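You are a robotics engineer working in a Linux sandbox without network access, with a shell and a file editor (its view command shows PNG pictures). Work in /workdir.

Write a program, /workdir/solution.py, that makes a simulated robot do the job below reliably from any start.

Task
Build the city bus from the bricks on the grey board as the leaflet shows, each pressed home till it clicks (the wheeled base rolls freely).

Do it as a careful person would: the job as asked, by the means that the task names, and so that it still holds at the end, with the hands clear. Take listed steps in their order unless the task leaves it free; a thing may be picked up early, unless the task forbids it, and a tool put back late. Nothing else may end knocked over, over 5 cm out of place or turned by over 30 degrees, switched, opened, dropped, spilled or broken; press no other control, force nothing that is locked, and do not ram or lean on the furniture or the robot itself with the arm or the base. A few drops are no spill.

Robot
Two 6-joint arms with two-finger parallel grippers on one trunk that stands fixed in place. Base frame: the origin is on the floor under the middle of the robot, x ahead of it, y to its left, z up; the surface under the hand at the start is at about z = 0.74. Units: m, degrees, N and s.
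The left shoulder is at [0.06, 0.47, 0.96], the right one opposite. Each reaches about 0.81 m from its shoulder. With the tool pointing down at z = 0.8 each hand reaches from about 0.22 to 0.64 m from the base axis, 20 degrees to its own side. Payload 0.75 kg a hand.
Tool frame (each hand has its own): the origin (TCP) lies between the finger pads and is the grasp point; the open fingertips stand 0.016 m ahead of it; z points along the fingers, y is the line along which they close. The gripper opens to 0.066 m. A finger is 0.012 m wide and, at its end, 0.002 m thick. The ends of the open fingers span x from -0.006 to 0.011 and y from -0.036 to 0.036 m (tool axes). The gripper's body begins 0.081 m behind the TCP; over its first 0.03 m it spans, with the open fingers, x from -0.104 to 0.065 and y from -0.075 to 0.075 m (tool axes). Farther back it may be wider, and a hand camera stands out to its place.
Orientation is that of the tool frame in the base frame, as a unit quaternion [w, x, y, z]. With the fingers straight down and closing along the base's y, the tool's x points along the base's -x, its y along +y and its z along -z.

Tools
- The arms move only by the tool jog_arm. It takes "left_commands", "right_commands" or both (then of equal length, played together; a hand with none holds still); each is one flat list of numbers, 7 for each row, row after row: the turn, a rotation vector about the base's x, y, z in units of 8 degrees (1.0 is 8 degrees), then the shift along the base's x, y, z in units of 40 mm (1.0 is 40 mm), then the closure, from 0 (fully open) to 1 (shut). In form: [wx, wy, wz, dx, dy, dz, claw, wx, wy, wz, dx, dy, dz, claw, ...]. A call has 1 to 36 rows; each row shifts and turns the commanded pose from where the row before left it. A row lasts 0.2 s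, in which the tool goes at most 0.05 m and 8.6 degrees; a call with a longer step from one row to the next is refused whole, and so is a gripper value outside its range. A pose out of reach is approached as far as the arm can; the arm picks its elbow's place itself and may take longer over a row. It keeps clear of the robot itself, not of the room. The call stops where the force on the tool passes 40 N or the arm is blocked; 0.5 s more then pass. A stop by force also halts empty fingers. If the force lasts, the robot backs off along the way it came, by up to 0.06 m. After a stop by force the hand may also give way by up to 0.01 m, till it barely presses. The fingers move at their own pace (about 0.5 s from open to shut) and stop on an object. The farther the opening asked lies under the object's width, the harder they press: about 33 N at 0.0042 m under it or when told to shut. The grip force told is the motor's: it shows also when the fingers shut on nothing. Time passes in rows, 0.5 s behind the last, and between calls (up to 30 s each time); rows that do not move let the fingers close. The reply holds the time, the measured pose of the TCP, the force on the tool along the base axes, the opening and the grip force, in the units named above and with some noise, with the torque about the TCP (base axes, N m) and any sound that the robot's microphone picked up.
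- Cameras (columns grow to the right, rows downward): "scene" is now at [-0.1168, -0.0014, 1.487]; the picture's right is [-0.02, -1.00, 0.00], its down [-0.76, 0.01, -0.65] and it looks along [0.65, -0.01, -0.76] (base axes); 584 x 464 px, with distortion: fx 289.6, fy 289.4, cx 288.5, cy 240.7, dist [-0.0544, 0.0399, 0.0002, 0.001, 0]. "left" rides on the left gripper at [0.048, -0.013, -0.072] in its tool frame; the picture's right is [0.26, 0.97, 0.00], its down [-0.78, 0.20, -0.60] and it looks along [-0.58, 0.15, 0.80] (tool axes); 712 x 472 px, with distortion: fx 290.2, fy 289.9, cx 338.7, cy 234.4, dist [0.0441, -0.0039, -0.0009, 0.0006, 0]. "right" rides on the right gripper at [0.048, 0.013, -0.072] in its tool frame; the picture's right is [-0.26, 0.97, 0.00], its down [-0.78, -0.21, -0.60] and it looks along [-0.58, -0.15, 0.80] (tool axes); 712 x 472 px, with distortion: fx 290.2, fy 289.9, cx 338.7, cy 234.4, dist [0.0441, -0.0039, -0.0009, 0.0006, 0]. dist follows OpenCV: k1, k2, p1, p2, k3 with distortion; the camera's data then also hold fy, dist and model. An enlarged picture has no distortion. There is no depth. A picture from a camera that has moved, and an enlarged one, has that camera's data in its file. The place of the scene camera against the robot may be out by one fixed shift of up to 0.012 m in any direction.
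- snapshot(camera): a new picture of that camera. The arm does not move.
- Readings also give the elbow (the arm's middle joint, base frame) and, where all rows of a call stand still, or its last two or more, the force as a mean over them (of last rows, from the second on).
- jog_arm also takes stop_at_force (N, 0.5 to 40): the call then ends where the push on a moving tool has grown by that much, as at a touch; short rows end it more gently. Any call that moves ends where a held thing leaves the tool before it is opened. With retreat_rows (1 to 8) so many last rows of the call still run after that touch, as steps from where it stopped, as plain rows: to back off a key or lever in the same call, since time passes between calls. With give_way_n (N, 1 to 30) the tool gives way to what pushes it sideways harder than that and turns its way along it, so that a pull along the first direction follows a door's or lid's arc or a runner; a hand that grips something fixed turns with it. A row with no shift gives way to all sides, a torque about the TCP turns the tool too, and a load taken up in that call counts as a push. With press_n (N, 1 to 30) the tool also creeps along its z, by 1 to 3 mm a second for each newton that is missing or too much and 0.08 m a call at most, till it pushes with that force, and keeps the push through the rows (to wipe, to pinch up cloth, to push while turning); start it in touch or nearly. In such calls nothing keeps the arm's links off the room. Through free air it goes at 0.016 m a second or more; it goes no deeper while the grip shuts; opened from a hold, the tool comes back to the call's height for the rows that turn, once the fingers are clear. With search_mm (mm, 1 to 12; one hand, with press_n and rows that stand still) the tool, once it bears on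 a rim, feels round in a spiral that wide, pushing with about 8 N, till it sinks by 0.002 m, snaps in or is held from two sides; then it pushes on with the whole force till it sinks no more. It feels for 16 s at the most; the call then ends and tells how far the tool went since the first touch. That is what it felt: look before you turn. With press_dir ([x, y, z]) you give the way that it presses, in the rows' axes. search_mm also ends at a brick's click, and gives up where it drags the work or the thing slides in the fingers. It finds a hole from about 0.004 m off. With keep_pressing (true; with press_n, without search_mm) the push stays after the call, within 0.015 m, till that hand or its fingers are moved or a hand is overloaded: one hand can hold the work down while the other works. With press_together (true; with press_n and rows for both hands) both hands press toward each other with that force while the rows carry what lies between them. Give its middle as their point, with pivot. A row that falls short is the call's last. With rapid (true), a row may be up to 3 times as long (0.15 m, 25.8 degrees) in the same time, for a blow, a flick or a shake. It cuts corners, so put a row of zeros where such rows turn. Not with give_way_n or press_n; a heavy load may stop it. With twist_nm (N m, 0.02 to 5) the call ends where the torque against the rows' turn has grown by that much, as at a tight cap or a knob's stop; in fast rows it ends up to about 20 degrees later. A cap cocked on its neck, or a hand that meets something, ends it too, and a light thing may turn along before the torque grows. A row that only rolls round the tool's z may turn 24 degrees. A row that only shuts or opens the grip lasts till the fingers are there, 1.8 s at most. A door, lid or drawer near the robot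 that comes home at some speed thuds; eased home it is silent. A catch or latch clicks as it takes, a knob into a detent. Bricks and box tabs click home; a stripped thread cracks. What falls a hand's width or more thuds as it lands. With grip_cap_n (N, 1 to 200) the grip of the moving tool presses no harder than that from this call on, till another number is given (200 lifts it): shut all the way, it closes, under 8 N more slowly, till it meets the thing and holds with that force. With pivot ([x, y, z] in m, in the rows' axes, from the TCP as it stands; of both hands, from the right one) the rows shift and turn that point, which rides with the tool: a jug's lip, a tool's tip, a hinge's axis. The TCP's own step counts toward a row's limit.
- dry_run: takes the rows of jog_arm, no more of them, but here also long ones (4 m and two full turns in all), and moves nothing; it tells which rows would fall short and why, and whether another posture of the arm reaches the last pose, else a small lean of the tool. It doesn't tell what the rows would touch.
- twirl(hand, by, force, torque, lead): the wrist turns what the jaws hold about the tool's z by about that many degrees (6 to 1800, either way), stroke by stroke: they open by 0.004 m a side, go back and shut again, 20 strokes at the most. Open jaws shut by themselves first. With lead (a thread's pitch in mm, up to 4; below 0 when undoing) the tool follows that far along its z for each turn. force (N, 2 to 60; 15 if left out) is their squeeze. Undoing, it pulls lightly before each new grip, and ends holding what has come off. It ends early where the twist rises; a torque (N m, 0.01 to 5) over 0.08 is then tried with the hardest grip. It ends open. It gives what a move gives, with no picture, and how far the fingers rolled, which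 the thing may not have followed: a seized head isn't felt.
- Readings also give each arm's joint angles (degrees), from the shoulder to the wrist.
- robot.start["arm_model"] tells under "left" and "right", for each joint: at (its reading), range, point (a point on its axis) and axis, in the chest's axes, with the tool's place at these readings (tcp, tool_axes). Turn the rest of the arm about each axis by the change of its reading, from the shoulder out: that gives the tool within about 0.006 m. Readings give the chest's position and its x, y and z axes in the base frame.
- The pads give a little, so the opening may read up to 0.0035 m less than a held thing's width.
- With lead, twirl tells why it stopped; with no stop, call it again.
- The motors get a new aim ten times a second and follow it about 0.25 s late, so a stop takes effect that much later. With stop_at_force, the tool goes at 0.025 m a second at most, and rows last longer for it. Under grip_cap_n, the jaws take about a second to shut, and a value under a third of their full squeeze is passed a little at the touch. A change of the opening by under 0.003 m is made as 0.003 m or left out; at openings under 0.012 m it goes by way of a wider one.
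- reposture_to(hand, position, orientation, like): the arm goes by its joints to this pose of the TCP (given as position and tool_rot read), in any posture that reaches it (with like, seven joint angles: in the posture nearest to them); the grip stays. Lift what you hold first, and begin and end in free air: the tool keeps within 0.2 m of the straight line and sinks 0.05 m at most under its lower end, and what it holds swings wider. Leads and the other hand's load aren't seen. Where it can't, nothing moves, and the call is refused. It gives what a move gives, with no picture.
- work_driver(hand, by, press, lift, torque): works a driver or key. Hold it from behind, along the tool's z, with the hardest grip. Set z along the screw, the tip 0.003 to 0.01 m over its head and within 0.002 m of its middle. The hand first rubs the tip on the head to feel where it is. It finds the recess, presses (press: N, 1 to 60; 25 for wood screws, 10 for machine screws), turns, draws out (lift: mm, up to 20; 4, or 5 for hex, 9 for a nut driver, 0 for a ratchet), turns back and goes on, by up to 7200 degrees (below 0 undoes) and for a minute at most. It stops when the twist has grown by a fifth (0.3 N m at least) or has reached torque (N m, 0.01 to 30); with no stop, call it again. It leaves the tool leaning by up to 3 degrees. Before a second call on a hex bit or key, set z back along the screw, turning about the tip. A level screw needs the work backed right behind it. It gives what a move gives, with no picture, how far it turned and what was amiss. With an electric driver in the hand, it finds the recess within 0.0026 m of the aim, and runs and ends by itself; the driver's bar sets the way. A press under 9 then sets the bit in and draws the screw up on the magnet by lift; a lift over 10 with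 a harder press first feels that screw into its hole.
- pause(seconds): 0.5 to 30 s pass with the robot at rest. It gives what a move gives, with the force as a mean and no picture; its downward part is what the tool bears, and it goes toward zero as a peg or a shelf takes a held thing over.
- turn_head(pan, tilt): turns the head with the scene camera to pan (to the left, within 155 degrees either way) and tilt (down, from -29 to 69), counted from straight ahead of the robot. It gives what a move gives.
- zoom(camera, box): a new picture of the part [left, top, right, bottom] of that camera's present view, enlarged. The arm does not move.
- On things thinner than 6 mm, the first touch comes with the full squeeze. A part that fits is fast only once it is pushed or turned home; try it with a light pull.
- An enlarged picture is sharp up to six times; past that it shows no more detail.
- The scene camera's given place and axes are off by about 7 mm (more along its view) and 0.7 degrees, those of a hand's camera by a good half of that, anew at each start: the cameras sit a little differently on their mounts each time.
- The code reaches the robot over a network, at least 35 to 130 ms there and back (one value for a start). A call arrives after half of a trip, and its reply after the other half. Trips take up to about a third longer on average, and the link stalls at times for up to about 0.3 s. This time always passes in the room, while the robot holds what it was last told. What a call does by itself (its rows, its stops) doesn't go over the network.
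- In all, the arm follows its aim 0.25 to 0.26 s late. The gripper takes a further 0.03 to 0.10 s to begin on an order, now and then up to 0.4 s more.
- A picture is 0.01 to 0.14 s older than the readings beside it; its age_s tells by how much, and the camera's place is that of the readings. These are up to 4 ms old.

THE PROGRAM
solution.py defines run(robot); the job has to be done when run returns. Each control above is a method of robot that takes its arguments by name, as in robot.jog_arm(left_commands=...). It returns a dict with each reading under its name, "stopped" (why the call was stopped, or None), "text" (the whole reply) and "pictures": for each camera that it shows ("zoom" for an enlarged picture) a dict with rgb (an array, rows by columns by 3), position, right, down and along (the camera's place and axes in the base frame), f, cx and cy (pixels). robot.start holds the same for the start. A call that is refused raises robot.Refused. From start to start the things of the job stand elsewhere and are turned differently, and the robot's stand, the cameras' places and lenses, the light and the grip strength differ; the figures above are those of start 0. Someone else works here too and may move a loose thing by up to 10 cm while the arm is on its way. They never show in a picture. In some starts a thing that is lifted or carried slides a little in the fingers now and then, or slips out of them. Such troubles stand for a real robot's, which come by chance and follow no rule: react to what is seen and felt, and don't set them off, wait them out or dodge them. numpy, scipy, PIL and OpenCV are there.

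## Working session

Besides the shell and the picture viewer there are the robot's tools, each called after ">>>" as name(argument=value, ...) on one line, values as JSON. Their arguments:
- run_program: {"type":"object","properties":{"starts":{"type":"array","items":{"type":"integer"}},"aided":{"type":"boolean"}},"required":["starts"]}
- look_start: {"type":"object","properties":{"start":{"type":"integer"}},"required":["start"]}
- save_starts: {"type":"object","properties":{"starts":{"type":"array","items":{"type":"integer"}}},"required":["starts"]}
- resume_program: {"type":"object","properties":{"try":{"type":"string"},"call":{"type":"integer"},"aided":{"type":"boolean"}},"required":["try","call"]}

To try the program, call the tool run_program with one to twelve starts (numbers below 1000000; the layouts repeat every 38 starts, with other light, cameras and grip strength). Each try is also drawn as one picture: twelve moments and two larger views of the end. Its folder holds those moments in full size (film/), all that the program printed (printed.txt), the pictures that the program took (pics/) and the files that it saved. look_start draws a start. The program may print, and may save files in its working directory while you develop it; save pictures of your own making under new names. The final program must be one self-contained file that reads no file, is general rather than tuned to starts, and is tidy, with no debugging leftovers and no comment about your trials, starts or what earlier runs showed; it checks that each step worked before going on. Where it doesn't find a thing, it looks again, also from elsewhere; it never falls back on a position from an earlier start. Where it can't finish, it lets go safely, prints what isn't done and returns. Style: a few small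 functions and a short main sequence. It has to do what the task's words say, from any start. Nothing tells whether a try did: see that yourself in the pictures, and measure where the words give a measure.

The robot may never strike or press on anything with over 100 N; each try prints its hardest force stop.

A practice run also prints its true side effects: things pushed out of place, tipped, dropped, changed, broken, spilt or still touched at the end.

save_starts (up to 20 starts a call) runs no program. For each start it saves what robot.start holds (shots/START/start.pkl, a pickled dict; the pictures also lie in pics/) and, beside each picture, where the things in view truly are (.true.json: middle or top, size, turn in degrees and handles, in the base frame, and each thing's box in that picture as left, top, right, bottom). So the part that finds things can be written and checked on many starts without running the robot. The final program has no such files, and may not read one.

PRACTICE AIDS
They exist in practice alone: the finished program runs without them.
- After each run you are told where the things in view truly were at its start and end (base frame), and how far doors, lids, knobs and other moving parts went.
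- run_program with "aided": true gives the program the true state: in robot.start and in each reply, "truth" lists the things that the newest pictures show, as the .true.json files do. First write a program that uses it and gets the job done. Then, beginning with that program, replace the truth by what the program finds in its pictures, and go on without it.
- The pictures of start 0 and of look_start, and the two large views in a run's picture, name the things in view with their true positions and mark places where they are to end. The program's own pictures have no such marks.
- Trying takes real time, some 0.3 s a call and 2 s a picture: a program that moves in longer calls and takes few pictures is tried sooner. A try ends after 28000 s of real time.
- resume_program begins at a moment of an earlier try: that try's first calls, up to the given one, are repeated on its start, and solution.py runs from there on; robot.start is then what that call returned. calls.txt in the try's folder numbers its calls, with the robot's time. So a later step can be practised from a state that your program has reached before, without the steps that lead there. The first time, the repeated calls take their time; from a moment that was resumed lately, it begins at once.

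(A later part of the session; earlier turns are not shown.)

```bash
cd /workdir && cat src/a_geom.py src/b_shapes.py src/c_view.py
```

```text
"""Builds the city bus of the leaflet, brick by brick, guided by the cameras.

Before every move the head's camera finds the pieces by fitting their edges. The right hand builds; the left one
brings over what lies out of its reach, and either stands up a piece that lies on its side. A hand's own camera
steers it onto a piece and the piece onto its studs, where it is pressed until the click is heard.
Lengths are in m, angles in degrees, forces in N; poses are 4x4 matrices.
"""
import copy
import itertools
from collections import Counter
from contextlib import contextmanager, suppress
from dataclasses import dataclass, field
from functools import partial
from operator import itemgetter

import cv2
import numpy as np
from numpy.linalg import inv, norm
from scipy.spatial import ConvexHull, KDTree
from scipy.spatial.transform import Rotation

X, Y, Z = np.eye(3)


class Setback(Exception):
    """A step did not go as planned."""


# ---------------------------------------------------------------- poses

def frame(shift=(0, 0, 0), turn=(0, 0, 0)):
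    """A 4x4 pose from a shift (m) and a rotation vector (degrees)."""
    pose = np.eye(4)
    pose[:3, :3] = cv2.Rodrigues(np.radians(np.asarray(turn, float)))[0]
    pose[:3, 3] = shift
    return pose


def turn_of(pose):
    return Rotation.from_matrix(pose[:3, :3]).as_rotvec(degrees=True)


def carry(pose, points):
    return np.asarray(points) @ pose[:3, :3].T + pose[:3, 3]


def gap(start, end):
    """The shift and the turn, in the outer axes, that lead from one pose to another."""
    return end[:3, 3] - start[:3, 3], turn_of(end[:3, :3] @ start[:3, :3].T)


def moved(pose, shift=(0, 0, 0), turn=(0, 0, 0), about=None):
    """A pose turned about a point (its origin by default) and shifted, in the outer axes."""
    about = pose[:3, 3] if about is None else np.asarray(about)
    return frame(about + shift, turn) @ frame(-about) @ pose


def unit(vectors):
    return vectors / np.maximum(norm(vectors, axis=-1, keepdims=True), 1e-12)


def lattice(*ranges):
    return np.array(list(itertools.product(*ranges)))


QUARTER_TURNS = [frame(turn=turn) for turn in Rotation.create_group("O").as_rotvec(degrees=True)]


def uppermost(pose):
    """The one of a pose's own six directions that points up most."""
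    return max(QUARTER_TURNS, key=lambda turn: pose[2] @ turn[:, 2])[:3, 2].round()


def levelled(pose):
    return moved(pose, turn=np.degrees(np.cross(pose[:3, :3] @ uppermost(pose), Z)))


# ---------------------------------------------------------------- shapes

PITCH, BRICK, PLATE, PLAY = 0.016, 0.0192, 0.0064, 0.0002
STUD_HEIGHT, STUD_RADIUS, STUD_BORE = 0.0042, 0.0047, 0.0029
DECK = 0.032  # top of the wheeled base, without its studs
SPACING = 0.0015  # between the samples of an edge


def segment(start, end):
    """Samples (point, tangent) along a straight edge."""
    start, end = np.asarray(start, float), np.asarray(end, float)
    count = max(2, round(norm(end - start) / SPACING))
    points = start + np.outer((np.arange(count) + 0.5) / count, end - start)
    return np.stack([points, np.tile(unit(end - start), (count, 1))], 1)


def outline(corners):
    return np.concatenate([segment(a, b) for a, b in zip(corners, np.roll(corners, -1, 0))])


def circle(centre, radius, count, first=X, second=Y):
    angle = (np.arange(count)[:, None] + 0.5) * 2 * np.pi / count
    outward = np.cos(angle) * first + np.sin(angle) * second
    return np.stack([centre + radius * outward, np.cos(angle) * second - np.sin(angle) * first], 1)


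class Shape:
    """Edges to look for in a picture, and convex bodies (face planes, a ball round each) that can hide them."""

    def __init__(self, edges=(), planes=(), balls=()):
        self.edges = np.concatenate([np.empty((0, 2, 3)), *edges])
        self.planes, self.balls = np.reshape(planes, (-1, 10, 4)), np.reshape(balls, (-1, 4))
        self.points = self.edges[:, 0]

    def __add__(self, other):
        return Shape([self.edges, other.edges], np.r_[self.planes, other.planes], np.r_[self.balls, other.balls])

    def at(self, pose):
        edges = np.stack([carry(pose, self.points), self.edges[:, 1] @ pose[:3, :3].T], 1)
        return Shape([edges], self.planes @ inv(pose), np.c_[carry(pose, self.balls[:, :3]), self.balls[:, 3]])

    def box(self):
        """Middle and size."""
        return (self.points.min(0) + self.points.max(0)) / 2, np.ptp(self.points, axis=0)

    def hides(self, eye, points):
        """Which points lie behind one of the bodies, or all but graze it, seen from the eye."""
        centres = self.balls[:, :3] - eye
        passes = (centres ** 2).sum(1) - (unit(points - eye) @ centres.T) ** 2
        point, body = np.nonzero(passes < self.balls[:, 3] ** 2)
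        height = (self.planes[body, :, :3] @ points[point, :, None])[..., 0] + self.planes[body, :, 3] + 0.0001
        rise = (self.planes @ (*eye, 1))[body] - height - 0.05 * norm(points[point] - eye, axis=1)[:, None]
        enters, leaves = np.where(rise < 0, -height / rise, 0).max(1), np.where(rise > 0, -height / rise, 1).min(1)
        return np.bincount(point[enters < leaves], minlength=len(points)) > 0


def solid(edges, corners):
    planes = np.unique(ConvexHull(corners).equations.round(6), axis=0)
    centre = corners.mean(0)
    return Shape(edges, np.resize(planes, (10, 4)), [*centre, norm(corners - centre, axis=1).max()])


def prism(profile, length):
    """A (y, z) profile drawn out along x."""
    near, far = (np.array([(side * length / 2, y, z) for y, z in profile]) for side in (-1, 1))
    edges = [outline(near), outline(far)] + [segment(a, b) for a, b in zip(near, far)]
    return solid(edges, np.vstack([near, far]))


def block(columns, rows, top, bottom=0.0):
    half = rows * PITCH / 2 - PLAY
    return prism([(-half, bottom), (half, bottom), (half, top), (-half, top)], columns * PITCH - 2 * PLAY)


def stud_places(columns, rows):
    return PITCH * (lattice(range(columns), range(rows), [0]) - ((columns - 1) / 2, (rows - 1) / 2, 0))


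def studs(columns, rows, level, aside=0.0):
    top = STUD_HEIGHT * Z
    rings = [circle(top, STUD_RADIUS, 16), circle(top, STUD_BORE, 14), circle(0 * Z, STUD_RADIUS, 12)]
    corners = np.vstack([circle(end, STUD_RADIUS, 8)[:, 0] for end in (top, -0.001 * Z)])
    stud = solid(rings, corners)
    return sum((stud.at(frame(place + (0, aside, level))) for place in stud_places(columns, rows)), Shape())


def hollow(columns, rows):
    """The inner rim of an underside and the posts in it."""
    rim = (stud_places(columns, rows).max(0) + STUD_RADIUS) * [(1, 1, 0), (1, -1, 0), (-1, -1, 0), (-1, 1, 0)]
    radius = PITCH / 2 * np.sqrt(min(rows, 2)) - STUD_RADIUS
    return Shape([outline(rim)] + [circle(place, radius, 18) for place in stud_places(columns - 1, max(rows - 1, 1))])


def brick_shape(columns, rows, height):
    return block(columns, rows, height) + studs(columns, rows, height) + hollow(columns, rows)


def window_shape():
    opening = [(-0.0265, 0.0065), (0.0265, 0.0065), (0.0265, 0.0325), (-0.0265, 0.0325)]
    faces = [outline([(x, side * (PITCH / 2 - PLAY), z) for x, z in opening]) for side in (-1, 1)]
    return brick_shape(4, 1, 2 * BRICK) + Shape(faces)


def slope_shape():
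    half = PITCH - PLAY
    profile = [(-half, 0), (half, 0), (half, BRICK), (0, BRICK), (-half, 0.0064)]
    return prism(profile, 4 * PITCH - 2 * PLAY) + studs(4, 1, BRICK, PITCH / 2) + hollow(4, 2)


def base_shape():
    hubs = (-0.0065 * Y, 0.0065 * Y)
    corners = np.vstack([circle(hub, 0.014, 8, X, Z)[:, 0] for hub in hubs])
    wheel = solid([circle(hub, 0.014, 40, X, Z) for hub in hubs], corners)
    wheels = (wheel.at(frame(place)) for place in lattice((-0.065, 0.065), (-0.040, 0.040), [0.014]))
    return sum(wheels, block(10, 4, DECK, BRICK) + studs(10, 4, DECK))


def on_fingers(points, width):
    """Points given in mm on one finger, in the tool's frame, for both fingers."""
    return [(np.array(points) / 1000 + Y * width / 2) * (1, side, 1) for side in (-1, 1)]


def finger_shape(width):
    """The edges of the fingers that the hand's camera sees."""
    rims = [((8.0, 0, 16.5), (-1.66, 0, 16.45)), ((-1.66, 0, 16.45), (-14.8, 3.62, -20)),
            ((7.93, 1.9, 17.13), (13.0, 12.64, -8))]
    return Shape([segment(*ends) for rim in rims for ends in on_fingers(rim, width)])


def finger_hulls(width):
    """Corners of convex bodies round the two blades and the two knuckles."""
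    blade = [(9.2, -0.6, 17.5), (9.2, 2.6, 17.5), (-2.4, -0.6, 17.5), (-2.4, 2.6, 17.5),
             (21.5, 5, -45), (21.5, 29, -45), (-25, 5, -45), (-25, 20, -45)]
    knuckle = [(30, 5, -47), (30, 26, -47), (34, 5, -58), (34, 28, -58), (15, 5, -38), (15, 28, -38),
               (-27, 5, -45), (-27, 5, -66), (-27, 28, -66), (33, 5, -66), (33, 28, -66)]
    return on_fingers(blade, width) + on_fingers(knuckle, width)


# ---------------------------------------------------------------- the leaflet

@dataclass(eq=False)
class Kind:
    """A sort of piece, with the turns that leave it looking the same, the push (N) that it bears in the fingers,
    and the height over its seat below which it has caught the studs."""
    colour: str
    name: str
    shape: Shape
    turns: tuple = (0, 180)
    wheeled: bool = False
    bears: int = 30
    caught: float = 0.0043

    def __str__(self):
        return f"the {self.colour} {self.name}"

    def handle(self):
        """Middle and size of the box that the fingers take."""
        return (block(10, 4, DECK, BRICK) if self.wheeled else self.shape).box()


@dataclass(eq=False)
class Thing:
    kind: Kind
    pose: np.ndarray

    def body(self):
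        return self.kind.shape.at(self.pose)

    def middle(self):
        return carry(self.pose, self.kind.shape.box()[0])


HUES = {"red": 0, "yellow": 23, "blue": 110}
BASE = Kind("black", "wheeled base", base_shape(), wheeled=True)
BEAM = Kind("blue", "1x8 brick", brick_shape(8, 1, BRICK))
BONNET = Kind("red", "sloped brick", slope_shape(), (0,))
SIDE_WINDOW = Kind("yellow", "window", window_shape(), bears=22, caught=0.0035)
END_WINDOW = Kind("white", "window", window_shape(), bears=22, caught=0.0035)
ROOF = Kind("red", "4x4 plate", brick_shape(4, 4, PLATE), (0, 90, 180, 270), bears=22)
SIGN = Kind("yellow", "1x2 brick", brick_shape(2, 1, BRICK), bears=22, caught=0.0035)


def slot(kind, ahead, left, above_deck, turn=0):
    """A piece in its place on the base, so many studs from the middle."""
    return Thing(kind, frame((ahead * PITCH, left * PITCH, DECK + above_deck), turn * Z))


LEAFLET = [slot(BEAM, -1, 1.5, 0), slot(BEAM, -1, -1.5, 0),
           slot(BONNET, 4, 0, 0, 90),
           slot(SIDE_WINDOW, -1, 1.5, BRICK), slot(SIDE_WINDOW, -1, -1.5, BRICK),
           slot(END_WINDOW, 2.5, 0, BRICK, 90), slot(END_WINDOW, -4.5, 0, BRICK, 90),
           slot(ROOF, -3, 0, 3 * BRICK), slot(ROOF, 1, 0, 3 * BRICK),
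           slot(SIGN, 2.5, 0, 3 * BRICK + PLATE, 90)]


def bodies(things):
    return sum((thing.body() for thing in things), Shape())


# The bus as it stands after no step, one step, two steps and so on.
BUSES = [BASE] + [Kind("black", "wheeled base", BASE.shape + bodies(LEAFLET[:step + 1]), (0,), True)
                  for step in range(len(LEAFLET))]


def parts(thing):
    """The single pieces that a thing consists of."""
    if not thing.kind.wheeled:
        return [thing]
    steps = LEAFLET[:BUSES.index(thing.kind)]
    return [Thing(BASE, thing.pose)] + [Thing(step.kind, thing.pose @ step.pose) for step in steps]


def box_corners(middle, size):
    return middle + size * lattice(*[(-0.5, 0.5)] * 3)


def box_of(thing, margin=0.0):
    """A box as its pose and its half sizes."""
    middle, size = thing.kind.shape.box()
    return thing.pose @ frame(middle), size / 2 + margin


def handle_of(thing, margin=0.0):
    middle, size = thing.kind.handle()
    return thing.pose @ frame(middle), size / 2 + margin


def clearances(poses, points, boxes):
    """For each box and each pose, how near to the box the points come that ride with the pose."""
    points = np.c_[points, np.ones(len(points))].T.astype(np.float32)
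    return np.array([(abs((inv(box) @ poses)[:, :3].astype(np.float32) @ points) - np.reshape(half, (-1, 1)))
                     .max(1).min(1) for box, half in boxes]).reshape(len(boxes), len(poses))


# ---------------------------------------------------------------- pictures

def sample(image, pixels):
    """Bilinear values of an image at an array (a, b, 2) of pixels."""
    return cv2.remap(image, pixels.astype(np.float32), None, cv2.INTER_LINEAR)


def tints(rgb):
    """Hue, saturation and the brightness against that of the picture's lighter parts."""
    hue, vivid, light = cv2.split(cv2.cvtColor(rgb, cv2.COLOR_RGB2HSV).astype(np.float32))
    return hue, vivid, light / np.percentile(light, 70)


def hue_gap(hue, colour):
    return abs((hue - HUES[colour] + 90) % 180 - 90)


def widened(mask, pixels):
    return cv2.dilate(np.uint8(mask), np.ones((3, 3)), iterations=pixels) > 0


@dataclass(order=True)
class Fit:
    """A shape's pose in a picture: merit weighs all the evidence, score is the share of edges found."""
    merit: float
    score: float
    pose: np.ndarray = field(compare=False)


class View:
    """An enlarged picture, its camera's pose and the edges in it."""

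    def __init__(self, reply, camera=None):
        picture = reply["pictures"]["zoom"]
        self.rgb, self.focal = picture["rgb"], picture["f"]
        self.middle = np.array([picture["cx"], picture["cy"]])
        self.camera = self.told(picture) if camera is None else camera
        self.covered = np.zeros(self.rgb.shape[:2], np.uint8)
        tones = cv2.GaussianBlur(np.sqrt(self.rgb.astype(np.float32) + 6), (0, 0), 0.8)
        across, down = (cv2.Scharr(tones, -1, *order) / 32 for order in ((1, 0), (0, 1)))
        self.edges = np.dstack([(across ** 2 - down ** 2).sum(2), 2 * (across * down).sum(2)])
        self.edges /= max(12 * np.median(norm(self.edges, axis=2)), 0.002)

    @staticmethod
    def told(picture):
        camera = frame(picture["position"])
        axes = np.transpose([picture[name] for name in ("right", "down", "along")])
        camera[:3, :3] = Rotation.from_matrix(axes).as_matrix()
        return camera

    def project(self, points):
        local = carry(inv(self.camera), points)
        return self.focal * local[..., :2] / np.maximum(local[..., 2:], 0.002) + self.middle

    def ground(self, pixels, level):
        """The points at a given height that some pixels show."""
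        flat = (np.asarray(pixels, float) - self.middle) / self.focal
        rays = flat @ self.camera[:3, :2].T + self.camera[:3, 2]
        return self.camera[:3, 3] + rays * (level - self.camera[2, 3]) / rays[..., 2:]

    def lowered(self, pose, point, level):
        """A pose slid along the line of sight until one of its points is at a level."""
        return moved(pose, self.ground(self.project(point), level) - point)

    def within(self, mask):
        """This view with only the edges in a mask."""
        part = copy.copy(self)
        part.edges = self.edges * cv2.blur(np.float32(mask), (3, 3))[..., None]
        return part

    def favouring(self, colour):
        """This view without the edges that only things of other colours make; pale ones may be glare and stay."""
        hue, vivid, light = tints(self.rgb)
        if colour in HUES:
            own = (hue_gap(hue, colour) < 12) & (vivid > 70) & (light > 0.1)
        else:
            own = (vivid < 110) & (light > 0.3) | (colour == "black")
        other = ~own & ((vivid > 70) | (light < 0.4))
        own, other = (cv2.medianBlur(np.uint8(mask), 3) for mask in (own, other))
        return self.within(widened(own, 1) | ~widened(other, 3))

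    def paint(self, mask, points, value):
        """Fills the outline of some points in a mask."""
        return cv2.fillConvexPoly(mask, cv2.convexHull(self.project(points).round().astype(np.int32)), value)

    def shows(self, pixels):
        return sample(1 - self.covered, pixels[:, None])[:, 0] > 0

    def visible(self, shape, pose, others=Shape()):
        """The edge samples of a shape that this picture should show."""
        eye, points = self.camera[:3, 3], carry(pose, shape.points)
        seen = self.shows(self.project(points))
        seen[seen] = ~(shape.at(pose) + others).hides(eye, points[seen])
        return shape.edges[seen]

    def trace(self, edges, pose):
        """Points in space, their pixels and the edges' normals in the picture."""
        points = carry(pose, edges[:, 0])
        pixels = self.project(points)
        along = unit(self.project(points + 1e-4 * edges[:, 1] @ pose[:3, :3].T) - pixels)
        return points, pixels, along[:, ::-1] * (1, -1)

    @staticmethod
    def response(edges, pixels, normals):
        """How strongly edges with these normals show at an array (edge, trial, 2) of pixels."""
        doubled = np.stack([normals[:, 0] ** 2 - normals[:, 1] ** 2, 2 * normals.prod(1)], 1)
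        return (sample(edges, pixels) @ doubled[:, :, None].astype(np.float32))[..., 0]

    def judge(self, edges, pose):
        """How well the picture shows edges right at the samples; samples that fall together count as one."""
        _, pixels, normals = self.trace(edges, pose)
        steps = np.array([-0.5, 0, 0.5, -2.5, 2.5])
        profile = self.response(self.edges, pixels[:, None] + steps[:, None] * normals[:, None], normals).clip(0)
        at, beside = profile[:, :3].max(1), profile[:, 3:].max(1)
        support = at / (at + 1 + 0.5 * beside)
        crowd = np.exp(-KDTree(pixels).query(pixels, 8)[0] ** 2 / 2.5).sum(1)
        return Fit(np.sum((support - 0.35) / crowd), support.mean(), pose)

    def refine(self, shape, start, others=Shape(), blurs=(4, 2.5, 1.5, 1), degrees=4):
        """Pulls a shape onto the picture's edges; it is free by about a centimetre and so many degrees."""
        pose, stiffness = start, np.diag(np.repeat([0.01, degrees], 3) ** -2.0)
        for blur in blurs:
            edges = self.visible(shape, pose, others)
            if len(edges) < 20:
                return Fit(-np.inf, 0.0, start)
            for _ in range(5):
                slopes, offsets, weights = self.pulls(edges, pose, blur)
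                drift = inv(start) @ pose
                push = slopes.T @ (weights * offsets) - stiffness @ np.r_[drift[:3, 3], turn_of(drift)]
                step = np.linalg.solve(slopes.T @ (weights[:, None] * slopes) + stiffness, push)
                pose = pose @ frame(step[:3], step[3:])
        return self.judge(edges, pose)

    def pulls(self, edges, pose, blur):
        """Per edge sample: pixels moved per change of pose, way to the nearest edge, and trust."""
        points, pixels, normals = self.trace(edges, pose)
        steps = np.arange(-3 * blur, 3 * blur + 0.1, 0.5)
        profile = self.response(self.edges, pixels[:, None] + steps[:, None] * normals[:, None], normals).clip(0)
        before, here, after = profile[:, :-2], profile[:, 1:-1], profile[:, 2:]
        places = steps[1:-1] + 0.25 * ((after - before) / (2 * here - before - after + 1e-9)).clip(-1, 1)
        odds = np.where((here > before) & (here >= after), here / np.sqrt(1 + here), 0)
        odds = odds * np.exp(-0.5 * (places / blur) ** 2)
        total = odds.sum(1)
        local = np.concatenate([np.broadcast_to(np.eye(3), (len(edges), 3, 3)),
                                np.radians(np.cross(np.eye(3), edges[:, :1]))], 1)
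        nudged = self.project(points[:, None] + 1e-5 * local @ pose[:3, :3].T) - pixels[:, None]
        slopes = (nudged * normals[:, None]).sum(2) / 1e-5
        return slopes, (odds * places).sum(1) / (total + 1e-9), total / (total + 1) / (8 * blur ** 2)

    def search(self, shape, poses, reach, others=Shape(), keep=4, blur=2.0):
        """The best matches when each pose is slid across the picture by up to reach (m)."""
        soft = cv2.GaussianBlur(self.edges / (1 + norm(self.edges, axis=2, keepdims=True)), (0, 0), blur)
        found = []
        for pose in poses:
            edges = self.visible(shape, pose, others)
            if len(edges) < 20:
                continue
            points, pixels, normals = self.trace(edges[::1 + len(edges) // 300], pose)
            metres = carry(inv(self.camera), points)[:, 2].mean() / self.focal
            count = np.clip(np.ceil(reach / metres / blur), 1, 85)
            steps = np.arange(-count, count + 1) * blur
            slides = np.dstack(np.meshgrid(steps, steps))
            scores = self.response(soft, pixels[:, None] + slides.reshape(-1, 2), normals)
            scores = scores.mean(0).reshape(len(steps), -1)
            for peak in zip(*np.nonzero(scores >= cv2.dilate(scores, np.ones((5, 5))))):
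                found.append((scores[peak], pose, self.camera[:3, :2] @ slides[peak] * metres))
        found.sort(key=lambda match: -match[0])
        return [moved(pose, shift) for _, pose, shift in found[:keep]]

    def find(self, shape, poses, reach, others=Shape(), keep=4):
        """The best fit near some poses, tried against its look-alikes: slightly rolled, or a stud further on."""
        def weigh(fit):
            fit.merit -= 15 * norm((np.array(poses) - fit.pose) @ (*top, 1), axis=1).min() / reach
            return fit

        top = shape.points[:, 2].max() * Z
        trials = self.search(shape, poses, reach, others, keep) + poses[:1]
        best = max(weigh(self.refine(shape, trial, others)) for trial in trials)
        hops = [moved(np.eye(4), turn=angle * axis, about=top) for angle in (-7, -3, 3, 7) for axis in (X, Y)]
        hops += [frame(step * axis) for step in (-PITCH, PITCH) for axis in (X, Y)]
        for _ in range(4):
            rival = max(weigh(self.refine(shape, best.pose @ hop, others, (2, 1))) for hop in hops)
            if rival.merit <= best.merit + 2:
                break
            best = rival
        return best
```

```bash
cd /workdir && cat src/d_arm.py src/e_survey.py
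```

```text
# ---------------------------------------------------------------- arms

OPEN, EMPTY = 0.066, 0.005  # widths of the gripper
TIP = np.array([0.0033, 0, 0.0165])  # between the fingertips, in the tool's frame
DOWN = np.diag([-1.0, 1, -1, 1])
# By joint, from waist to wrist: its range, how much it shuns the ends (a stretched elbow turns friction into a large
# false force), its pace, and the lead that it needs against weight and friction.
LOWEST = np.array([-100, -150, 20, -110, 8, -170])
HIGHEST = np.array([100, -10, 160, 110, 122, 170])
SHYNESS = np.array([10, 10, 50, 10, 10, 10])
ROWS_PER_DEGREE = np.array([0.3, 0.3, 0.2, 0.15, 0.15, 0.15])
SAG = np.array([0, -1.25, -0.35, 0, 0, 0])
FRICTION = np.array([0.15, 0.9, 0.34, 0.18, 0.21, 0.1])
BODY_FRONT, BODY_TOP = 0.175, 0.92
GRIPPER_CORNERS = lattice((-0.104, 0.065), (-0.075, 0.075), [-0.078], [1]).T
STIFFNESS = 300.0  # of a joint, N m per radian
TOUCH = 10.0  # more upward force than friction alone makes
SURE, UNSURE = 0.022, 0.05  # how far off a hand's pose may be, with and without a recent sighting
WHOLE = (0, 0, np.inf, np.inf)


class Link:
    """Calls the robot's controls and keeps count, by ear, of the bricks that sit home."""

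    def __init__(self, robot):
        self.robot, self.start, self.clicks = robot, robot.start, 0

    def call(self, control, **arguments):
        try:
            reply = getattr(self.robot, control)(**arguments)
        except self.robot.Refused as refusal:
            raise Setback(f"{control} was refused: {refusal}") from None
        heard = str(reply.get("heard"))
        self.clicks += heard.count("click") - heard.count("pop")
        return reply

    def zoom(self, camera, box=WHOLE, pose=None):
        size = self.start["pictures"][camera]["rgb"].shape[1::-1]
        return View(self.call("zoom", camera=camera, box=np.minimum(box, size + size).tolist()), pose)


class Arm:
    """One arm. Its poses are true ones: the readings, corrected by what its camera has seen."""

    def __init__(self, link, side):
        self.link, self.side, self.reply = link, side, link.start
        model = link.start["arm_model"][side]
        joints = np.vstack([np.array(model["point"])[1::2], model["tcp"]]) + link.start["chest position"]
        self.shoulder, self.links = joints[0], norm(np.diff(joints, axis=0), axis=1)
        self.home = frame(self.shoulder + (0.29, 0, 0.04)) @ DOWN
        self.aim, self.claw, self.load = self.reading(), 0.0, None
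        self.mount, self.mishaps = inv(self.aim) @ View.told(link.start["pictures"][side]), []
        self.forget()

    def forget(self):
        """Drops the corrections that the arm has learnt."""
        self.offset, self.twist, self.doubt = np.zeros(3), np.zeros(3), UNSURE
        self.sag, self.friction = SAG, FRICTION

    def reading(self):
        pose = frame(self.reply[self.side + "_position"])
        pose[:3, :3] = Rotation.from_quat(np.roll(self.reply[self.side + "_tool_rot"], -1)).as_matrix()
        return pose

    def bearings(self, points):
        """The axes outward, round the shoulder and up."""
        outward = unit((points - self.shoulder) * (1, 1, 0))
        return np.stack([outward, np.cross(Z, outward), Z + 0 * outward], -1)

    def corrected(self, poses, sign=1):
        """The true poses for some readings or, with a sign of -1, the readings for true poses."""
        axes, poses = self.bearings(poses[..., :3, 3] + min(sign, 0) * self.offset), poses.copy()
        poses[..., :3, :3] = axes @ frame(turn=sign * self.twist)[:3, :3] @ axes.swapaxes(-1, -2) @ poses[..., :3, :3]
        poses[..., :3, 3] += sign * self.offset
        return poses

    def pose(self):
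        return self.corrected(self.reading())

    def width(self):
        return self.reply[self.side + "_width"]

    def touches(self):
        return self.reply[self.side + "_wrist_force"][2] > TOUCH

    def angles(self, poses):
        """Waist, shoulder, elbow and three wrist angles for one pose of the tool, or for many."""
        poses = self.corrected(poses, -1)
        upper, fore, hand = self.links
        x, y, z = (poses[..., :3, 3] - hand * poses[..., :3, 2] - self.shoulder).T
        bend = np.arccos(np.clip((x * x + y * y + z * z - upper ** 2 - fore ** 2) / (2 * upper * fore), -1, 1))
        dip = -np.arctan2(z, np.hypot(x, y)) - np.arctan2(fore * np.sin(bend), upper + fore * np.cos(bend))
        waist, slope = np.arctan2(y, x), dip + bend
        along = np.array([np.cos(slope) * np.cos(waist), np.cos(slope) * np.sin(waist), -np.sin(slope)])
        aside = np.array([-np.sin(waist), np.cos(waist), 0 * waist])
        back, across, ahead = poses[..., :3, :3].T
        return np.degrees([waist, dip, bend,
                           np.arctan2(sum(aside * ahead), sum(np.cross(aside, along, axis=0) * ahead)),
                           np.arccos(sum(along * ahead).clip(-1, 1)),
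                           np.arctan2(sum(along * across), -sum(along * back))]).T

    def place(self, angles):
        """The reading that belongs to some angles."""
        pose = frame(self.shoulder)
        for axis, angle, length in zip((Z, Y, Y, X, Y, X), angles, (0, *self.links[:2], 0, 0, self.links[2])):
            pose = pose @ frame(turn=axis * angle) @ frame(length * X)
        return pose @ frame(turn=90 * Y)

    def strain(self, poses):
        """Grows as poses near the joints' limits or the robot's own body."""
        angles, corners = self.angles(poses), self.corrected(poses, -1) @ GRIPPER_CORNERS
        room = np.maximum(corners[..., 0, :] - BODY_FRONT, corners[..., 2, :] - BODY_TOP).min(-1)
        cramp = 50 * np.exp(-room / 0.005)
        return cramp + (SHYNESS / np.maximum([angles - LOWEST, HIGHEST - angles], 1e-3)).sum((0, -1))

    def between(self, start, end, parts):
        """Readings on the way from some angles to others: the tool goes straight and turns as the joints do."""
        poses = np.array([self.place(start + part * (end - start)) for part in parts])
        poses[:, :3, 3] = np.outer(1 - parts, self.place(start)[:3, 3]) + np.outer(parts, self.place(end)[:3, 3])
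        return poses

    def rows_to(self, aim):
        shift, turn = gap(self.aim, aim)
        count = int(max(norm(shift) / 0.048, norm(turn) / 8.4)) + 1
        shift, turn = np.round(shift / count, 4), turn / count
        self.aim = moved(self.aim, count * shift, count * turn)
        return [[*(turn / 8), *(shift / 0.04), self.claw]] * count

    def play(self, aims):
        rows = [row for aim in [*aims, aims[-1]] for row in self.rows_to(aim)]
        for first in range(0, len(rows), 36):
            commands = np.ravel(rows[first:first + 36]).tolist()
            self.reply = self.link.call("jog_arm", **{self.side + "_commands": commands})
            if self.reply["stopped"]:
                self.aim = self.place(self.angles(self.pose()) + 0.7 * SAG)
                raise Setback(f"the {self.side} arm was stopped: {self.reply['stopped']}")

    def go(self, *poses, learn=True):
        """Moves through poses, leading each joint by its sag and friction, which it learns in free air."""
        aims, goal = [], self.angles(self.pose())
        for pose in poses:
            start, goal = goal, self.angles(pose)
            way = np.clip((goal - start) / 0.06, -1, 1)
            lead, count = self.sag + way * self.friction, int(norm((goal - start) * ROWS_PER_DEGREE)) + 3
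            parts = np.sin(np.arange(1, count + 1) * np.pi / 2 / count) ** 2
            aims += list(self.between(start + lead, goal + lead, parts))
        self.play(aims)
        if norm(gap(self.pose(), poses[-1])[0]) > 0.035:
            raise Setback(f"the {self.side} arm falls short of its aim")
        if learn:
            self.learn(goal - self.angles(self.pose()), way)

    def learn(self, short, way):
        """Corrects the leads, within narrow bounds, by how far the joints that moved fell short."""
        if self.touches():
            raise Setback(f"the {self.side} hand came down on something")
        lesson = (np.clip(short, -1, 1) - 0.6 * np.clip(short, -0.2, 0.2)) * (abs(way) == 1)
        friction = np.clip(self.friction + 0.3 * lesson * way, 0.9 * FRICTION - 0.04, 1.1 * FRICTION + 0.06)
        self.sag = np.clip(self.sag + 0.95 * lesson - (friction - self.friction) * way, SAG - 1, SAG + 1)
        self.friction = friction

    def come(self, pose, way=0.012 * Z, learn=True):
        """Comes down to a pose out of a slight lean, so that every joint arrives from a known side."""
        self.go(moved(pose, way, self.bearings(pose[:3, 3]) @ (-0.9, 0.4, 0.9)), pose, learn=learn)

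    def push(self, force):
        """Bears straight down where the tool stands; no force lets the joints go slack."""
        angles = self.angles(self.pose())
        levers = [self.place(angles)[2, 3] - self.place(angles + step)[2, 3] for step in np.eye(6)] / np.radians(1)
        lead = np.degrees(force * levers / STIFFNESS) + self.friction * np.clip(force * levers, -1, 1)
        self.play([self.place(angles + self.sag + lead)])

    def grip(self, width):
        self.claw = 1 - width / OPEN
        self.play([self.aim])

    def park(self):
        """Settles out of the head's view; this also gives the commanded pose a known value."""
        self.reply = self.link.call("reposture_to", hand=self.side, position=self.home[:3, 3].tolist(),
                                    orientation=[0, 0, 1, 0], like=self.reply[self.side + "_joint angles"])
        self.aim = self.home

    def anchor(self, seen, true, trust):
        """Corrects the readings by a thing's known pose; of the turn that it shows, only a share is trusted."""
        relative = inv(self.pose()) @ seen
        self.twist += trust * (gap(seen, true)[1] @ self.bearings(true[:3, 3]))
        self.offset += gap(self.pose() @ relative, true)[0]

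    def held(self):
        return [Thing(piece.kind, self.pose() @ piece.pose) for piece in [self.load] if piece]

    def look(self, box=WHOLE):
        view = self.link.zoom(self.side, box, self.pose() @ self.mount)
        for hull in finger_hulls(self.width()):
            view.paint(view.covered, carry(self.pose(), hull), 1)
        return view

    def calibrate(self):
        """Finds how the camera sits on the hand, from where it sees the open fingers."""
        view = self.link.zoom(self.side, [160, 80, 540, 332], self.mount)
        fingers = finger_shape(self.width())
        trials = view.search(fingers, [frame(depth * Z) for depth in np.arange(-0.012, 0.013, 0.001)], 0.014)
        best = max(view.refine(fingers, trial, degrees=0.3) for trial in trials)
        self.mount = inv(best.pose) @ self.mount


# ---------------------------------------------------------------- looking over the table

TABLE, BOARD_HEIGHT = 0.74, 0.006
BOARD = Kind("grey", "board", prism([(-0.38, -BOARD_HEIGHT), (0.38, -BOARD_HEIGHT), (0.38, 0), (-0.38, 0)], 0.31))
FOUND = 0.55  # the score from which a fit counts
BY_FIT = itemgetter(0)


def colour_mask(view, colour, things=()):
    """Where a colour shows. White stands out against some things, but on a white table by its corners alone."""
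    hue, vivid, light = tints(cv2.blur(view.rgb, (3, 3)))
    if colour in HUES:
        mask = (hue_gap(hue, colour) < 9) & (vivid > 150) & (light > 0.15)
    elif colour == "black":
        mask = (light < 0.3) & (vivid < 150)
    else:
        coloured, backed = (vivid >= 80) | (cv2.blur(light, (5, 5)) <= 0.4), 0 * view.covered
        for part in itertools.chain(*map(parts, things)):
            view.paint(backed, carry(part.pose, box_corners(*part.kind.handle())), 1)
        mask = (cv2.cornerMinEigenVal(light, 5) > 0.0002) & ~widened(coloured, 3) | ~widened(coloured | 1 - backed, 2)
    return cv2.morphologyEx(np.uint8(mask), cv2.MORPH_CLOSE, np.ones((11, 11)))


def resting_poses(kind, point):
    """For each side that a piece may lie on and each quarter that it may face, poses with its middle at a point."""
    sides = [0 * X, 90 * X, 90 * Y, 180 * X] + [-90 * X, -90 * Y, 141 * X] * (kind is BONNET)
    return [[frame(point, yaw * Z) @ frame(turn=side) @ frame(-kind.handle()[0]) for yaw in range(first, first + 90, 6)]
            for side in sides[:1 if kind.wheeled else None]
            for first in range(0, 360 // (1 if side.sum() % 180 else len(kind.turns)), 90)]


def leaning_poses(kind, point):
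    """Poses turned any way with a piece's middle at a point, in groups of similar ones."""
    tilts = np.array([frame(turn=turn) for turn in lattice(*[np.arange(-40.5, 45, 18)] * 3)])
    return [list(frame(point) @ turn @ tilts @ frame(-kind.handle()[0])) for turn in QUARTER_TURNS]


def half_turns(kind, pose):
    """The poses that fill nearly the same room as a given one."""
    middle = carry(pose, kind.handle()[0] - STUD_HEIGHT / 2 * Z)
    return [moved(pose, turn=180 * axis, about=middle) for axis in pose[:3, :3].T if not kind.wheeled]


class Gaze:
    """A camera that stands still for a while; look(box) takes its pictures."""

    def __init__(self, look):
        self.look, self.whole = look, look()

    def at(self, point, span):
        """An enlarged picture, about span metres wide, around a point."""
        whole, size = self.whole, np.array(self.whole.rgb.shape[1::-1])
        half = min(whole.focal * span / abs(carry(inv(whole.camera), point)[2]) / size[0], 1) * size / 2
        middle = np.clip(whole.project(point), half, size - half)
        return self.look(np.r_[middle - half, middle + half].round().tolist())


class Table:
    """What lies where, and how many steps of the leaflet are done."""

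    def __init__(self, link):
        self.link, self.head, self.board = link, None, None
        self.things, self.steps, self.detours = [], 0, Counter()

    def find_board(self):
        """Finds the board and, by its known height, corrects the place of the head's camera."""
        places = lattice(np.arange(0.36, 0.62, 0.02), np.arange(-0.2, 0.21, 0.04), [TABLE], range(-6, 7, 2))
        top = Shape([BOARD.shape.edges[BOARD.shape.points[:, 2] == 0][::4]])
        for pan in (0, -8, 8):
            self.link.call("turn_head", pan=pan, tilt=52)
            view = self.link.zoom("scene")
            fit = view.find(top, [frame(place[:3], place[3] * Z) for place in places], 0.025, keep=30)
            if fit.score > FOUND:
                self.board = Thing(BOARD, view.lowered(levelled(fit.pose), fit.pose[:3, 3], TABLE + BOARD_HEIGHT))
                camera = moved(view.camera, gap(fit.pose, self.board.pose)[0])
                self.head = Gaze(partial(self.link.zoom, "scene", pose=camera))
                return
        raise Setback(f"{BOARD} is not in sight")

    def inside_board(self, points):
        """How far within the board's edge some points lie."""
        return (BOARD.shape.box()[1] / 2 - abs(carry(inv(self.board.pose), points)))[..., :2].min(-1)

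    def bus(self):
        for thing in self.things:
            if thing.kind.wheeled:
                return thing
        raise Setback(f"{BASE} is not in sight")

    def count(self, steps):
        self.steps += steps
        self.bus().kind = BUSES[self.steps]

    def besides(self, thing):
        return [other for other in self.things if other is not thing]

    def missing(self):
        kinds = [BUSES[self.steps]] + [step.kind for step in LEAFLET[self.steps:]]
        return list((Counter(kinds) - Counter(thing.kind for thing in self.things)).elements())

    def perches(self, view, pose, points):
        """The poses along the line of sight in which some points would lie on top of the bus."""
        way = np.array([view.lowered(pose, carry(pose, points.mean(0)), TABLE + height)
                        for height in np.arange(0.17, 0.03, -0.001)])
        for bus in [thing for thing in self.things if thing.kind.wheeled]:
            touches = clearances(way, points, [box_of(part) for part in parts(bus)]).min(0) < 0
            balances = clearances(way, [points.mean(0)], [handle_of(bus, Z + 0.006)])[0] < 0
            yield from way[touches & balances & ~np.roll(touches, 1)]

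    def settled(self, view, kind, pose):
        """A fitted piece, slid along the line of sight to where it rests on the board, the table or the bus."""
        inside = self.inside_board(carry(pose, kind.shape.points))
        if norm(gap(pose, levelled(pose))[1]) < (3 if inside.min() < 0 < inside.max() else 8):
            pose = levelled(pose)
        points = carry(pose, kind.shape.points)
        lowest = points[points[:, 2] < points[:, 2].min() + 0.001].mean(0)
        foot = view.ground(view.project(lowest), TABLE + BOARD_HEIGHT)
        rests = [view.lowered(pose, lowest, TABLE + BOARD_HEIGHT * (self.inside_board(foot) > 0)),
                 *self.perches(view, pose, kind.shape.points)]
        return Thing(kind, min(rests, key=lambda rest: norm(gap(pose, rest)[0])))

    def explained(self, view, colour):
        """What the known things take up in a picture; of the bus, only its pieces of a colour, bar the roof."""
        mask = 0 * view.covered
        for thing in sorted(self.things, key=lambda thing: not thing.kind.wheeled):
            for part in parts(thing):
                if (counts := part is thing or part.kind.colour == colour) or part.kind is ROOF:
                    view.paint(mask, part.body().points, int(counts))
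        return widened(mask, 3)

    def patches(self, views, colour):
        """The middles and radii of patches of a colour that no known thing explains, largest first."""
        found = []
        for side, view in views.items():
            strip = lattice(self.board.pose[0, 3] + np.array([-0.23, 0.23]), (side - 0.24, side + 0.24), [TABLE])
            mask = colour_mask(view, colour, self.things) & view.paint(0 * view.covered, strip, 1) & ~view.covered
            _, _, stats, middles = cv2.connectedComponentsWithStats(mask & ~self.explained(view, colour))
            for (_, _, width, height, area), point in zip(stats[1:], view.ground(middles[1:], TABLE + 0.02)):
                metres = norm(point - view.camera[:3, 3]) / view.focal
                if area * metres ** 2 > 0.008 ** 2 and abs(point[1] - side) < 0.16:
                    weight = area * np.exp(min(self.inside_board(point), 0) / 0.05)
                    found.append((weight, point, max(width, height) * metres / 2))
        return [patch[1:] for patch in sorted(found, key=lambda patch: -patch[0])]

    def recognise(self, view, guesses, reach):
        """Notes the piece that fits best, of some guesses (kind, poses); the leaflet's print must not pass."""
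        colour, others = guesses[0][0].colour, bodies(self.things)
        view.covered |= self.explained(view, colour)
        part = view.within(widened(colour_mask(view, colour), 12)) if colour in HUES else view
        matches = sorted(((part.refine(kind.shape, trial, others), kind) for kind, poses in guesses
                          for trial in part.search(kind.shape, poses, reach, others, 3) or poses[:1]), key=BY_FIT)
        matches += [(part.refine(kind.shape, trial, others), kind)
                    for fit, kind in matches[-6:] for trial in half_turns(kind, fit.pose)]
        matches.sort(key=BY_FIT)
        fit, kind = max(((part.find(kind.shape, [fit.pose], UNSURE, others, 0), kind) for fit, kind in matches[-3:]),
                        key=BY_FIT)
        thing = self.settled(view, kind, fit.pose)
        past_board = thing.middle()[0] > self.board.body().points[:, 0].max()
        enough = FOUND + 0.15 * past_board - 0.08 * (kind in BUSES[1:])
        rests = norm(gap(fit.pose, thing.pose)[0]) < 0.06
        if found := rests and fit.score > enough and fit.merit > 0.025 * len(kind.shape.points):
            self.things.append(thing)
        return found

    def inspect(self, gaze, kinds, point, radius):
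        """Tries some kinds on a patch: lying on the table or the bus and, seen by a hand, also leaning on a thing."""
        spot, ways = frame(point), [resting_poses]
        if gaze is not self.head and any(norm((point - thing.middle())[:2]) < 0.12 for thing in self.things):
            view, ways = gaze.at(point, 0.45), [resting_poses, leaning_poses]
            spots = [view.lowered(spot, point, TABLE + height) for height in (0.025, 0.06, 0.095)]
        else:
            view = gaze.at(point, 0.28)
            spots = [spot, *self.perches(view, spot, 0.008 * lattice(*[range(-3, 4)] * 2, (-1, 1)))]
        guesses = [(kind, poses) for kind, spot, way in itertools.product(kinds, spots, ways)
                   for poses in way(kind, spot[:3, 3])]
        return self.recognise(view, guesses, np.clip(0.6 * radius, 0.025, 0.05))

    def survey(self, gaze, doubted=()):
        """Finds the missing pieces: the doubted ones first where they last lay, then all by their colours."""
        ahead, middle, _ = self.board.pose[:3, 3]
        views = {side: gaze.at((ahead, side, TABLE), 0.56) for side in middle + np.arange(-0.45, 0.5, 0.3)}
        self.things = [thing for thing in self.things if thing not in doubted]
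        for thing in sorted(doubted, key=lambda thing: thing.pose[0, 3]):
            view = views[min(views, key=lambda side: abs(side - thing.pose[1, 3]))]
            fit = view.refine(thing.kind.shape, thing.pose, bodies(self.things), [1])
            if fit.score > FOUND and not thing.kind.wheeled:
                self.things.append(thing)
            else:
                ways = [[thing.pose]] + resting_poses(thing.kind, thing.middle()) * (not thing.kind.wheeled)
                self.recognise(gaze.at(thing.middle(), 0.28), [(thing.kind, poses) for poses in ways], 0.025)
        for colour in ("black", "blue", "red", "yellow", "white"):
            passed = 0
            while kinds := {kind for kind in self.missing() if kind.colour == colour}:
                patches = self.patches(views, colour)[passed:8]
                if not patches:
                    break
                passed += not self.inspect(gaze, kinds, *patches[0])
```

```bash
cd /workdir && cat src/f_plan.py
```

```text
# ---------------------------------------------------------------- planning

EXTRA_MOVE, HOPELESS = 7, 80  # costs, on the scale of an arm's strain
ELBOW_ROOM = 0.03  # to be kept free round the bus


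@dataclass
class Grip:
    """The tool's pose in a piece's frame, the width and depth that it takes, and how awkward that is."""
    pose: np.ndarray
    width: float
    depth: float
    bother: float

    def opening(self):
        return min(OPEN, self.width + 0.014)


@dataclass(order=True)
class Move:
    """An arm takes a piece to a place on the board or, with none given, to its place on the bus."""
    cost: float
    arm: Arm = field(compare=False)
    piece: Thing = field(compare=False)
    grip: Grip = field(compare=False)
    place: np.ndarray = field(compare=False, default=None)


def facing(up):
    """The four quarter turns that bring z to a direction."""
    return [turn for turn in QUARTER_TURNS if turn[:3, 2] @ up > 0.5]


def grips(kind, up):
    """The ways to take a piece that lies with a given side up; a long upright one also with a sideways lean."""
    middle, size = kind.handle()
    for turn in facing(up):
        length, width, height = abs(size @ turn[:3, :3])
        leans = (-7, 0, 7) if kind.wheeled else (-16, -8, 0, 8, 16) if length * up[2] > OPEN else [0]
        for tilt, lean, shift in lattice(range(-50, 51, 10), leans, (-0.2, 0, 0.2) if length > 0.06 else [0]):
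            depth = min(0.014, height - 0.0018 - 0.0001 * abs(tilt))
            tips = frame(middle) @ turn @ frame((shift * length, 0, height / 2 - depth), lean * X)
            if width < OPEN:
                bother = abs(tilt) / 20 + abs(lean) * 0.7 + abs(shift) * 5 + 30 * (kind is BONNET and width < 0.06)
                yield Grip(tips @ frame(turn=tilt * Y) @ DOWN @ frame(-TIP), width, depth, bother)


def next_up(kind, up):
    """The side that a piece should have up after one more quarter turn towards standing upright."""
    if kind.handle()[1][0] > OPEN:
        return Z if up[2] > 0 or up[0] else X
    return -Y if up[2] < 0 else Z


def onward_grips(kind, up):
    """The grips with which a piece can be tipped to its next side or, standing upright, pressed home."""
    if up[2] > 0:
        width = kind.handle()[1][0 if kind is BONNET else 1]
        return [grip for grip in grips(kind, up) if grip.bother == 0 and np.isclose(grip.width, width)]
    return [grip for grip in grips(kind, up) if grip.pose[:3, 2] @ next_up(kind, up) < -0.6]


def standoff(tools):
    """Where the hand stands to look before it takes a piece."""
    return frame(0.035 * Z) @ tools @ frame(-0.05 * Z)


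def hand_points(width):
    """Points over the fingers, and just under the gripper's body and camera."""
    blades = [np.linspace(hull[:4], hull[4:], 7).reshape(-1, 3) for hull in finger_hulls(width + 0.001)[:2]]
    body = lattice(np.linspace(-0.104, 0.065, 6), np.linspace(-0.075, 0.075, 5), [-0.078])
    return np.vstack([*blades, body, lattice([0.065], (-0.03, 0, 0.03), [-0.06])])


def box_points(kind):
    middle, size = kind.shape.box()
    return middle + size * lattice(*(np.linspace(-0.5, 0.5, 2 + int(side / 0.02)) for side in size * (1, 1, 0)))


def gaps(kind, poses, things):
    """Seen from above, how near a piece at each of some poses comes to each of some things."""
    return clearances(poses, box_points(kind), [box_of(thing, Z) for thing in things])


def apart(piece, other):
    return gaps(piece.kind, piece.pose[None], [other]).item()


def obstacles(table, piece):
    """Boxes round the other things, the board, the table and the leaflet's side of it."""
    boxes = [(frame((0, 0, TABLE - 1)), 1), (table.board.pose @ frame(1.275 * X), 1), box_of(table.board)]
    for thing in table.besides(piece):
        if apart(piece, thing) < 0.012:
            boxes += [box_of(part) for part in parts(thing)]
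        else:
            boxes.append(box_of(thing, 0.012 if thing.kind.wheeled else 0.004))
    return boxes


def crowding(distances, scale):
    return 6 * np.exp(-np.maximum(distances / scale, -9)).sum(0)


def effort(arm, grip, poses, boxes):
    """How hard it is for an arm to hold a piece with a grip, for each of some poses of the piece."""
    tools = poses @ grip.pose
    cost = grip.bother + arm.strain(tools) + arm.strain(standoff(tools))
    within = cost < HOPELESS
    cost[within] += crowding(clearances(tools[within], hand_points(grip.opening()), boxes), 0.003)
    return cost


def takings(arms, table, piece, choice):
    """Each arm with each of some grips on a piece, the easiest first; one that has gone wrong counts as harder."""
    def cost(arm, grip):
        mishaps = [gap(tool, piece.pose @ grip.pose) for tool in arm.mishaps]
        alike = [norm(turn) < 25 for shift, turn in mishaps if norm(shift) < 0.06]
        return effort(arm, grip, piece.pose[None], boxes)[0] + 3 * len(alike) ** 2 + 4 * sum(alike) ** 2

    boxes = obstacles(table, piece) + [handle_of(part) for part in parts(piece)]
    return sorted(Move(cost(arm, grip), arm, piece, grip) for arm in arms for grip in choice)


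def seatings(arm, buses, step, tool):
    """Each way round that a piece can sit, with the strain of holding it there on buses at some poses."""
    for turn in step.kind.turns:
        seat = step.pose @ frame(turn=turn * Z)
        hand = seat @ tool
        if step.kind is not ROOF or abs(hand[1, 1]) > 0.7:
            blindness = 2 - 20 * norm((hand @ arm.mount)[:2, 3])
            yield arm.strain(buses @ hand) + arm.strain(frame(0.05 * Z) @ buses @ hand) + blindness, seat


def seating_strain(arm, buses, step, grip):
    return np.min([strain for strain, _ in seatings(arm, buses, step, grip.pose)], axis=0)


def overhang(table, kind, poses):
    """Grows as a piece at some poses nears the board's edge; the bare base needs room to roll."""
    inside = table.inside_board((poses[:, :3, :3] @ box_points(kind).T + poses[:, :3, 3:]).transpose(2, 0, 1))
    margin = 0.02 * (kind is BASE) if kind.wheeled else 0.008
    on, beside = (crowding(side.min(0, keepdims=True) - margin, 0.006) for side in (inside, -inside))
    return on if kind.wheeled else np.minimum(on, beside + 4)


def places(table, kind, up):
    """Poses all over the board, and just beside it, for a piece with a given side up. A plate does not stay on its
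    edge, so it is leant to come down with its studs up."""
    middle, size = kind.shape.box()
    stance = frame(turn=14 * (kind is ROOF) * np.cross(up, Z)) @ facing(up)[0]
    spots = lattice(np.arange(-0.12, 0.13, 0.015), np.arange(-0.45, 0.46, 0.03), [size @ abs(stance[:3, 2]) / 2])
    spots[abs(spots[:, 1]) > BOARD.shape.box()[1][1] / 2, 2] -= BOARD_HEIGHT
    turns = [frame(turn=yaw * Z) @ inv(stance) @ frame(-middle) for yaw in range(0, 360, 15)]
    return (np.array([table.board.pose @ frame(spot) for spot in spots])[:, None] @ turns).reshape(-1, 4, 4)


def hand_over(table):
    """The room, as large as the base, at the near edge of the board where both arms reach."""
    return Thing(BASE, frame((table.board.pose[0, 3] - 0.135, 0, TABLE), 90 * Z))


def site_costs(builder, table, poses):
    """How badly some poses suit the bus: it should stand across the builder's reach, away from the hand-over."""
    bus, outward = table.bus(), (poses[:, :3, 3] - builder.shoulder) * (1, 1, 0)
    strains = [seating_strain(builder, poses, step, onward_grips(step.kind, Z)[0]) for step in LEAFLET[3:]]
    return (np.mean(strains, axis=0) + overhang(table, bus.kind, poses)
            + 25 * (unit(outward) * poses[:, :3, 0]).sum(1) ** 2 + 1500 * (norm(outward, axis=1) - 0.48) ** 2
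            + crowding(np.maximum(gaps(bus.kind, poses, table.besides(bus)) - ELBOW_ROOM, 0), 0.015)
            + crowding(gaps(bus.kind, poses, [hand_over(table)]) - 2 * ELBOW_ROOM, 0.025))


def best_carry(arms, table, piece, choice, poses, costs):
    """The cheapest way to bring a piece, with one of some grips, to one of some poses."""
    boxes, good = obstacles(table, piece), costs < costs.min() + 25
    picks = takings(arms, table, piece, list(choice))[:40]
    for move in picks:
        totals = move.cost + costs[good] + effort(move.arm, move.grip, poses[good], boxes)
        move.cost, move.place = totals.min(), poses[good][totals.argmin()]
    return min(picks)


def detour(arms, table, piece, up, spared):
    """The best way to set a piece down with a given side up, well off some things, where it can be taken further."""
    kind, now = piece.kind, uppermost(piece.pose)
    poses = places(table, kind, up)
    costs = (overhang(table, kind, poses) + crowding(gaps(kind, poses, table.besides(piece)) - 0.015, 0.01)
             + crowding(gaps(kind, poses, spared) - 1.3 * ELBOW_ROOM, 0.01))
    poses, costs = poses[costs < costs.min() + 15], costs[costs < costs.min() + 15]
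    if kind.wheeled:
        costs += site_costs(arms[0], table, poses)
    else:
        costs += np.min([effort(arm, grip, poses, obstacles(table, piece)) + 2 * EXTRA_MOVE * arms.index(arm)
                         for arm in (arms[:1] if now[2] > 0 else arms) for grip in onward_grips(kind, up)], axis=0)
    choice = grips(kind, now) if up @ now else onward_grips(kind, now)
    return best_carry(arms, table, piece, choice, poses, costs + EXTRA_MOVE)


def advance(arms, table, piece):
    """The best way to get on with a piece: onto the bus, tipped over, or first to a handier place."""
    up, bus = uppermost(piece.pose), table.bus()
    shifted = detour(arms, table, piece, up, [bus])
    shifted.cost += EXTRA_MOVE * table.detours[table.steps, piece.kind] ** 2
    if up[2] <= 0:
        shifted.cost += 3 * EXTRA_MOVE
        return min(shifted, detour(arms, table, piece, next_up(piece.kind, up), [bus]))
    direct = takings(arms[:1], table, piece, onward_grips(piece.kind, up))
    for move in direct:
        move.cost += seating_strain(move.arm, bus.pose, LEAFLET[table.steps], move.grip)
    return min(shifted, *direct)


def prepare_site(arms, table):
    """The moves, if any are needed, that make room at a good site for the bus and bring the bus there."""
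    bus = table.bus()
    sites = np.concatenate([[bus.pose], places(table, bus.kind, Z)])
    costs = site_costs(arms[0], table, sites)
    costs[0] -= HOPELESS / 2 if table.steps or table.detours[0, BASE] else EXTRA_MOVE
    costs = 3 * (costs - costs.min())
    move = best_carry(arms, table, bus, grips(bus.kind, Z), sites, costs) if costs[0] else None
    site = Thing(BASE, move.place if move else bus.pose)
    crowd = [piece for piece in table.besides(bus) if apart(site, piece) < 0.8 * ELBOW_ROOM]
    for piece in crowd:
        if (move or not table.steps) and table.detours[table.steps, piece.kind] < 2:
            yield detour(arms, table, piece, uppermost(piece.pose), [site, hand_over(table)])
    if move:
        yield detour(arms, table, bus, Z, []) if crowd else move


def choices(arms, table, pieces):
    """Moves in the order of preference: take off what has fallen on the bus, ready the site, get on with a piece,
    or clear away what hems it in."""
    bus = table.bus()
    for piece in table.besides(bus):
        if piece.middle()[2] > TABLE + DECK and apart(piece, bus) < 0:
            yield detour(arms, table, piece, uppermost(piece.pose), [bus])
            return
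    if table.detours[table.steps, bus.kind] < 2:
        yield from prepare_site(arms, table)
    for piece in pieces:
        yield advance(arms, table, piece)
    for piece, other in itertools.product(pieces, table.besides(bus) + [bus]):
        if other is not piece and apart(piece, other) < ELBOW_ROOM:
            yield detour(arms, table, other, uppermost(other.pose), [piece] + [bus] * (other is not bus))


def next_move(arms, table):
    kind = LEAFLET[table.steps].kind
    pieces = [thing for thing in table.things if thing.kind is kind]
    if not pieces:
        raise Setback(f"{kind} is not in sight")
    pieces.sort(key=lambda piece: norm(piece.middle() - arms[0].shoulder))
    tried = []
    for move in choices(arms, table, pieces):
        if move.cost < 1.2 * HOPELESS:
            return move
        tried.append(move)
    if min(tried).cost > 12 * HOPELESS:
        raise Setback(f"neither hand gets at {kind}")
    return min(tried)
```

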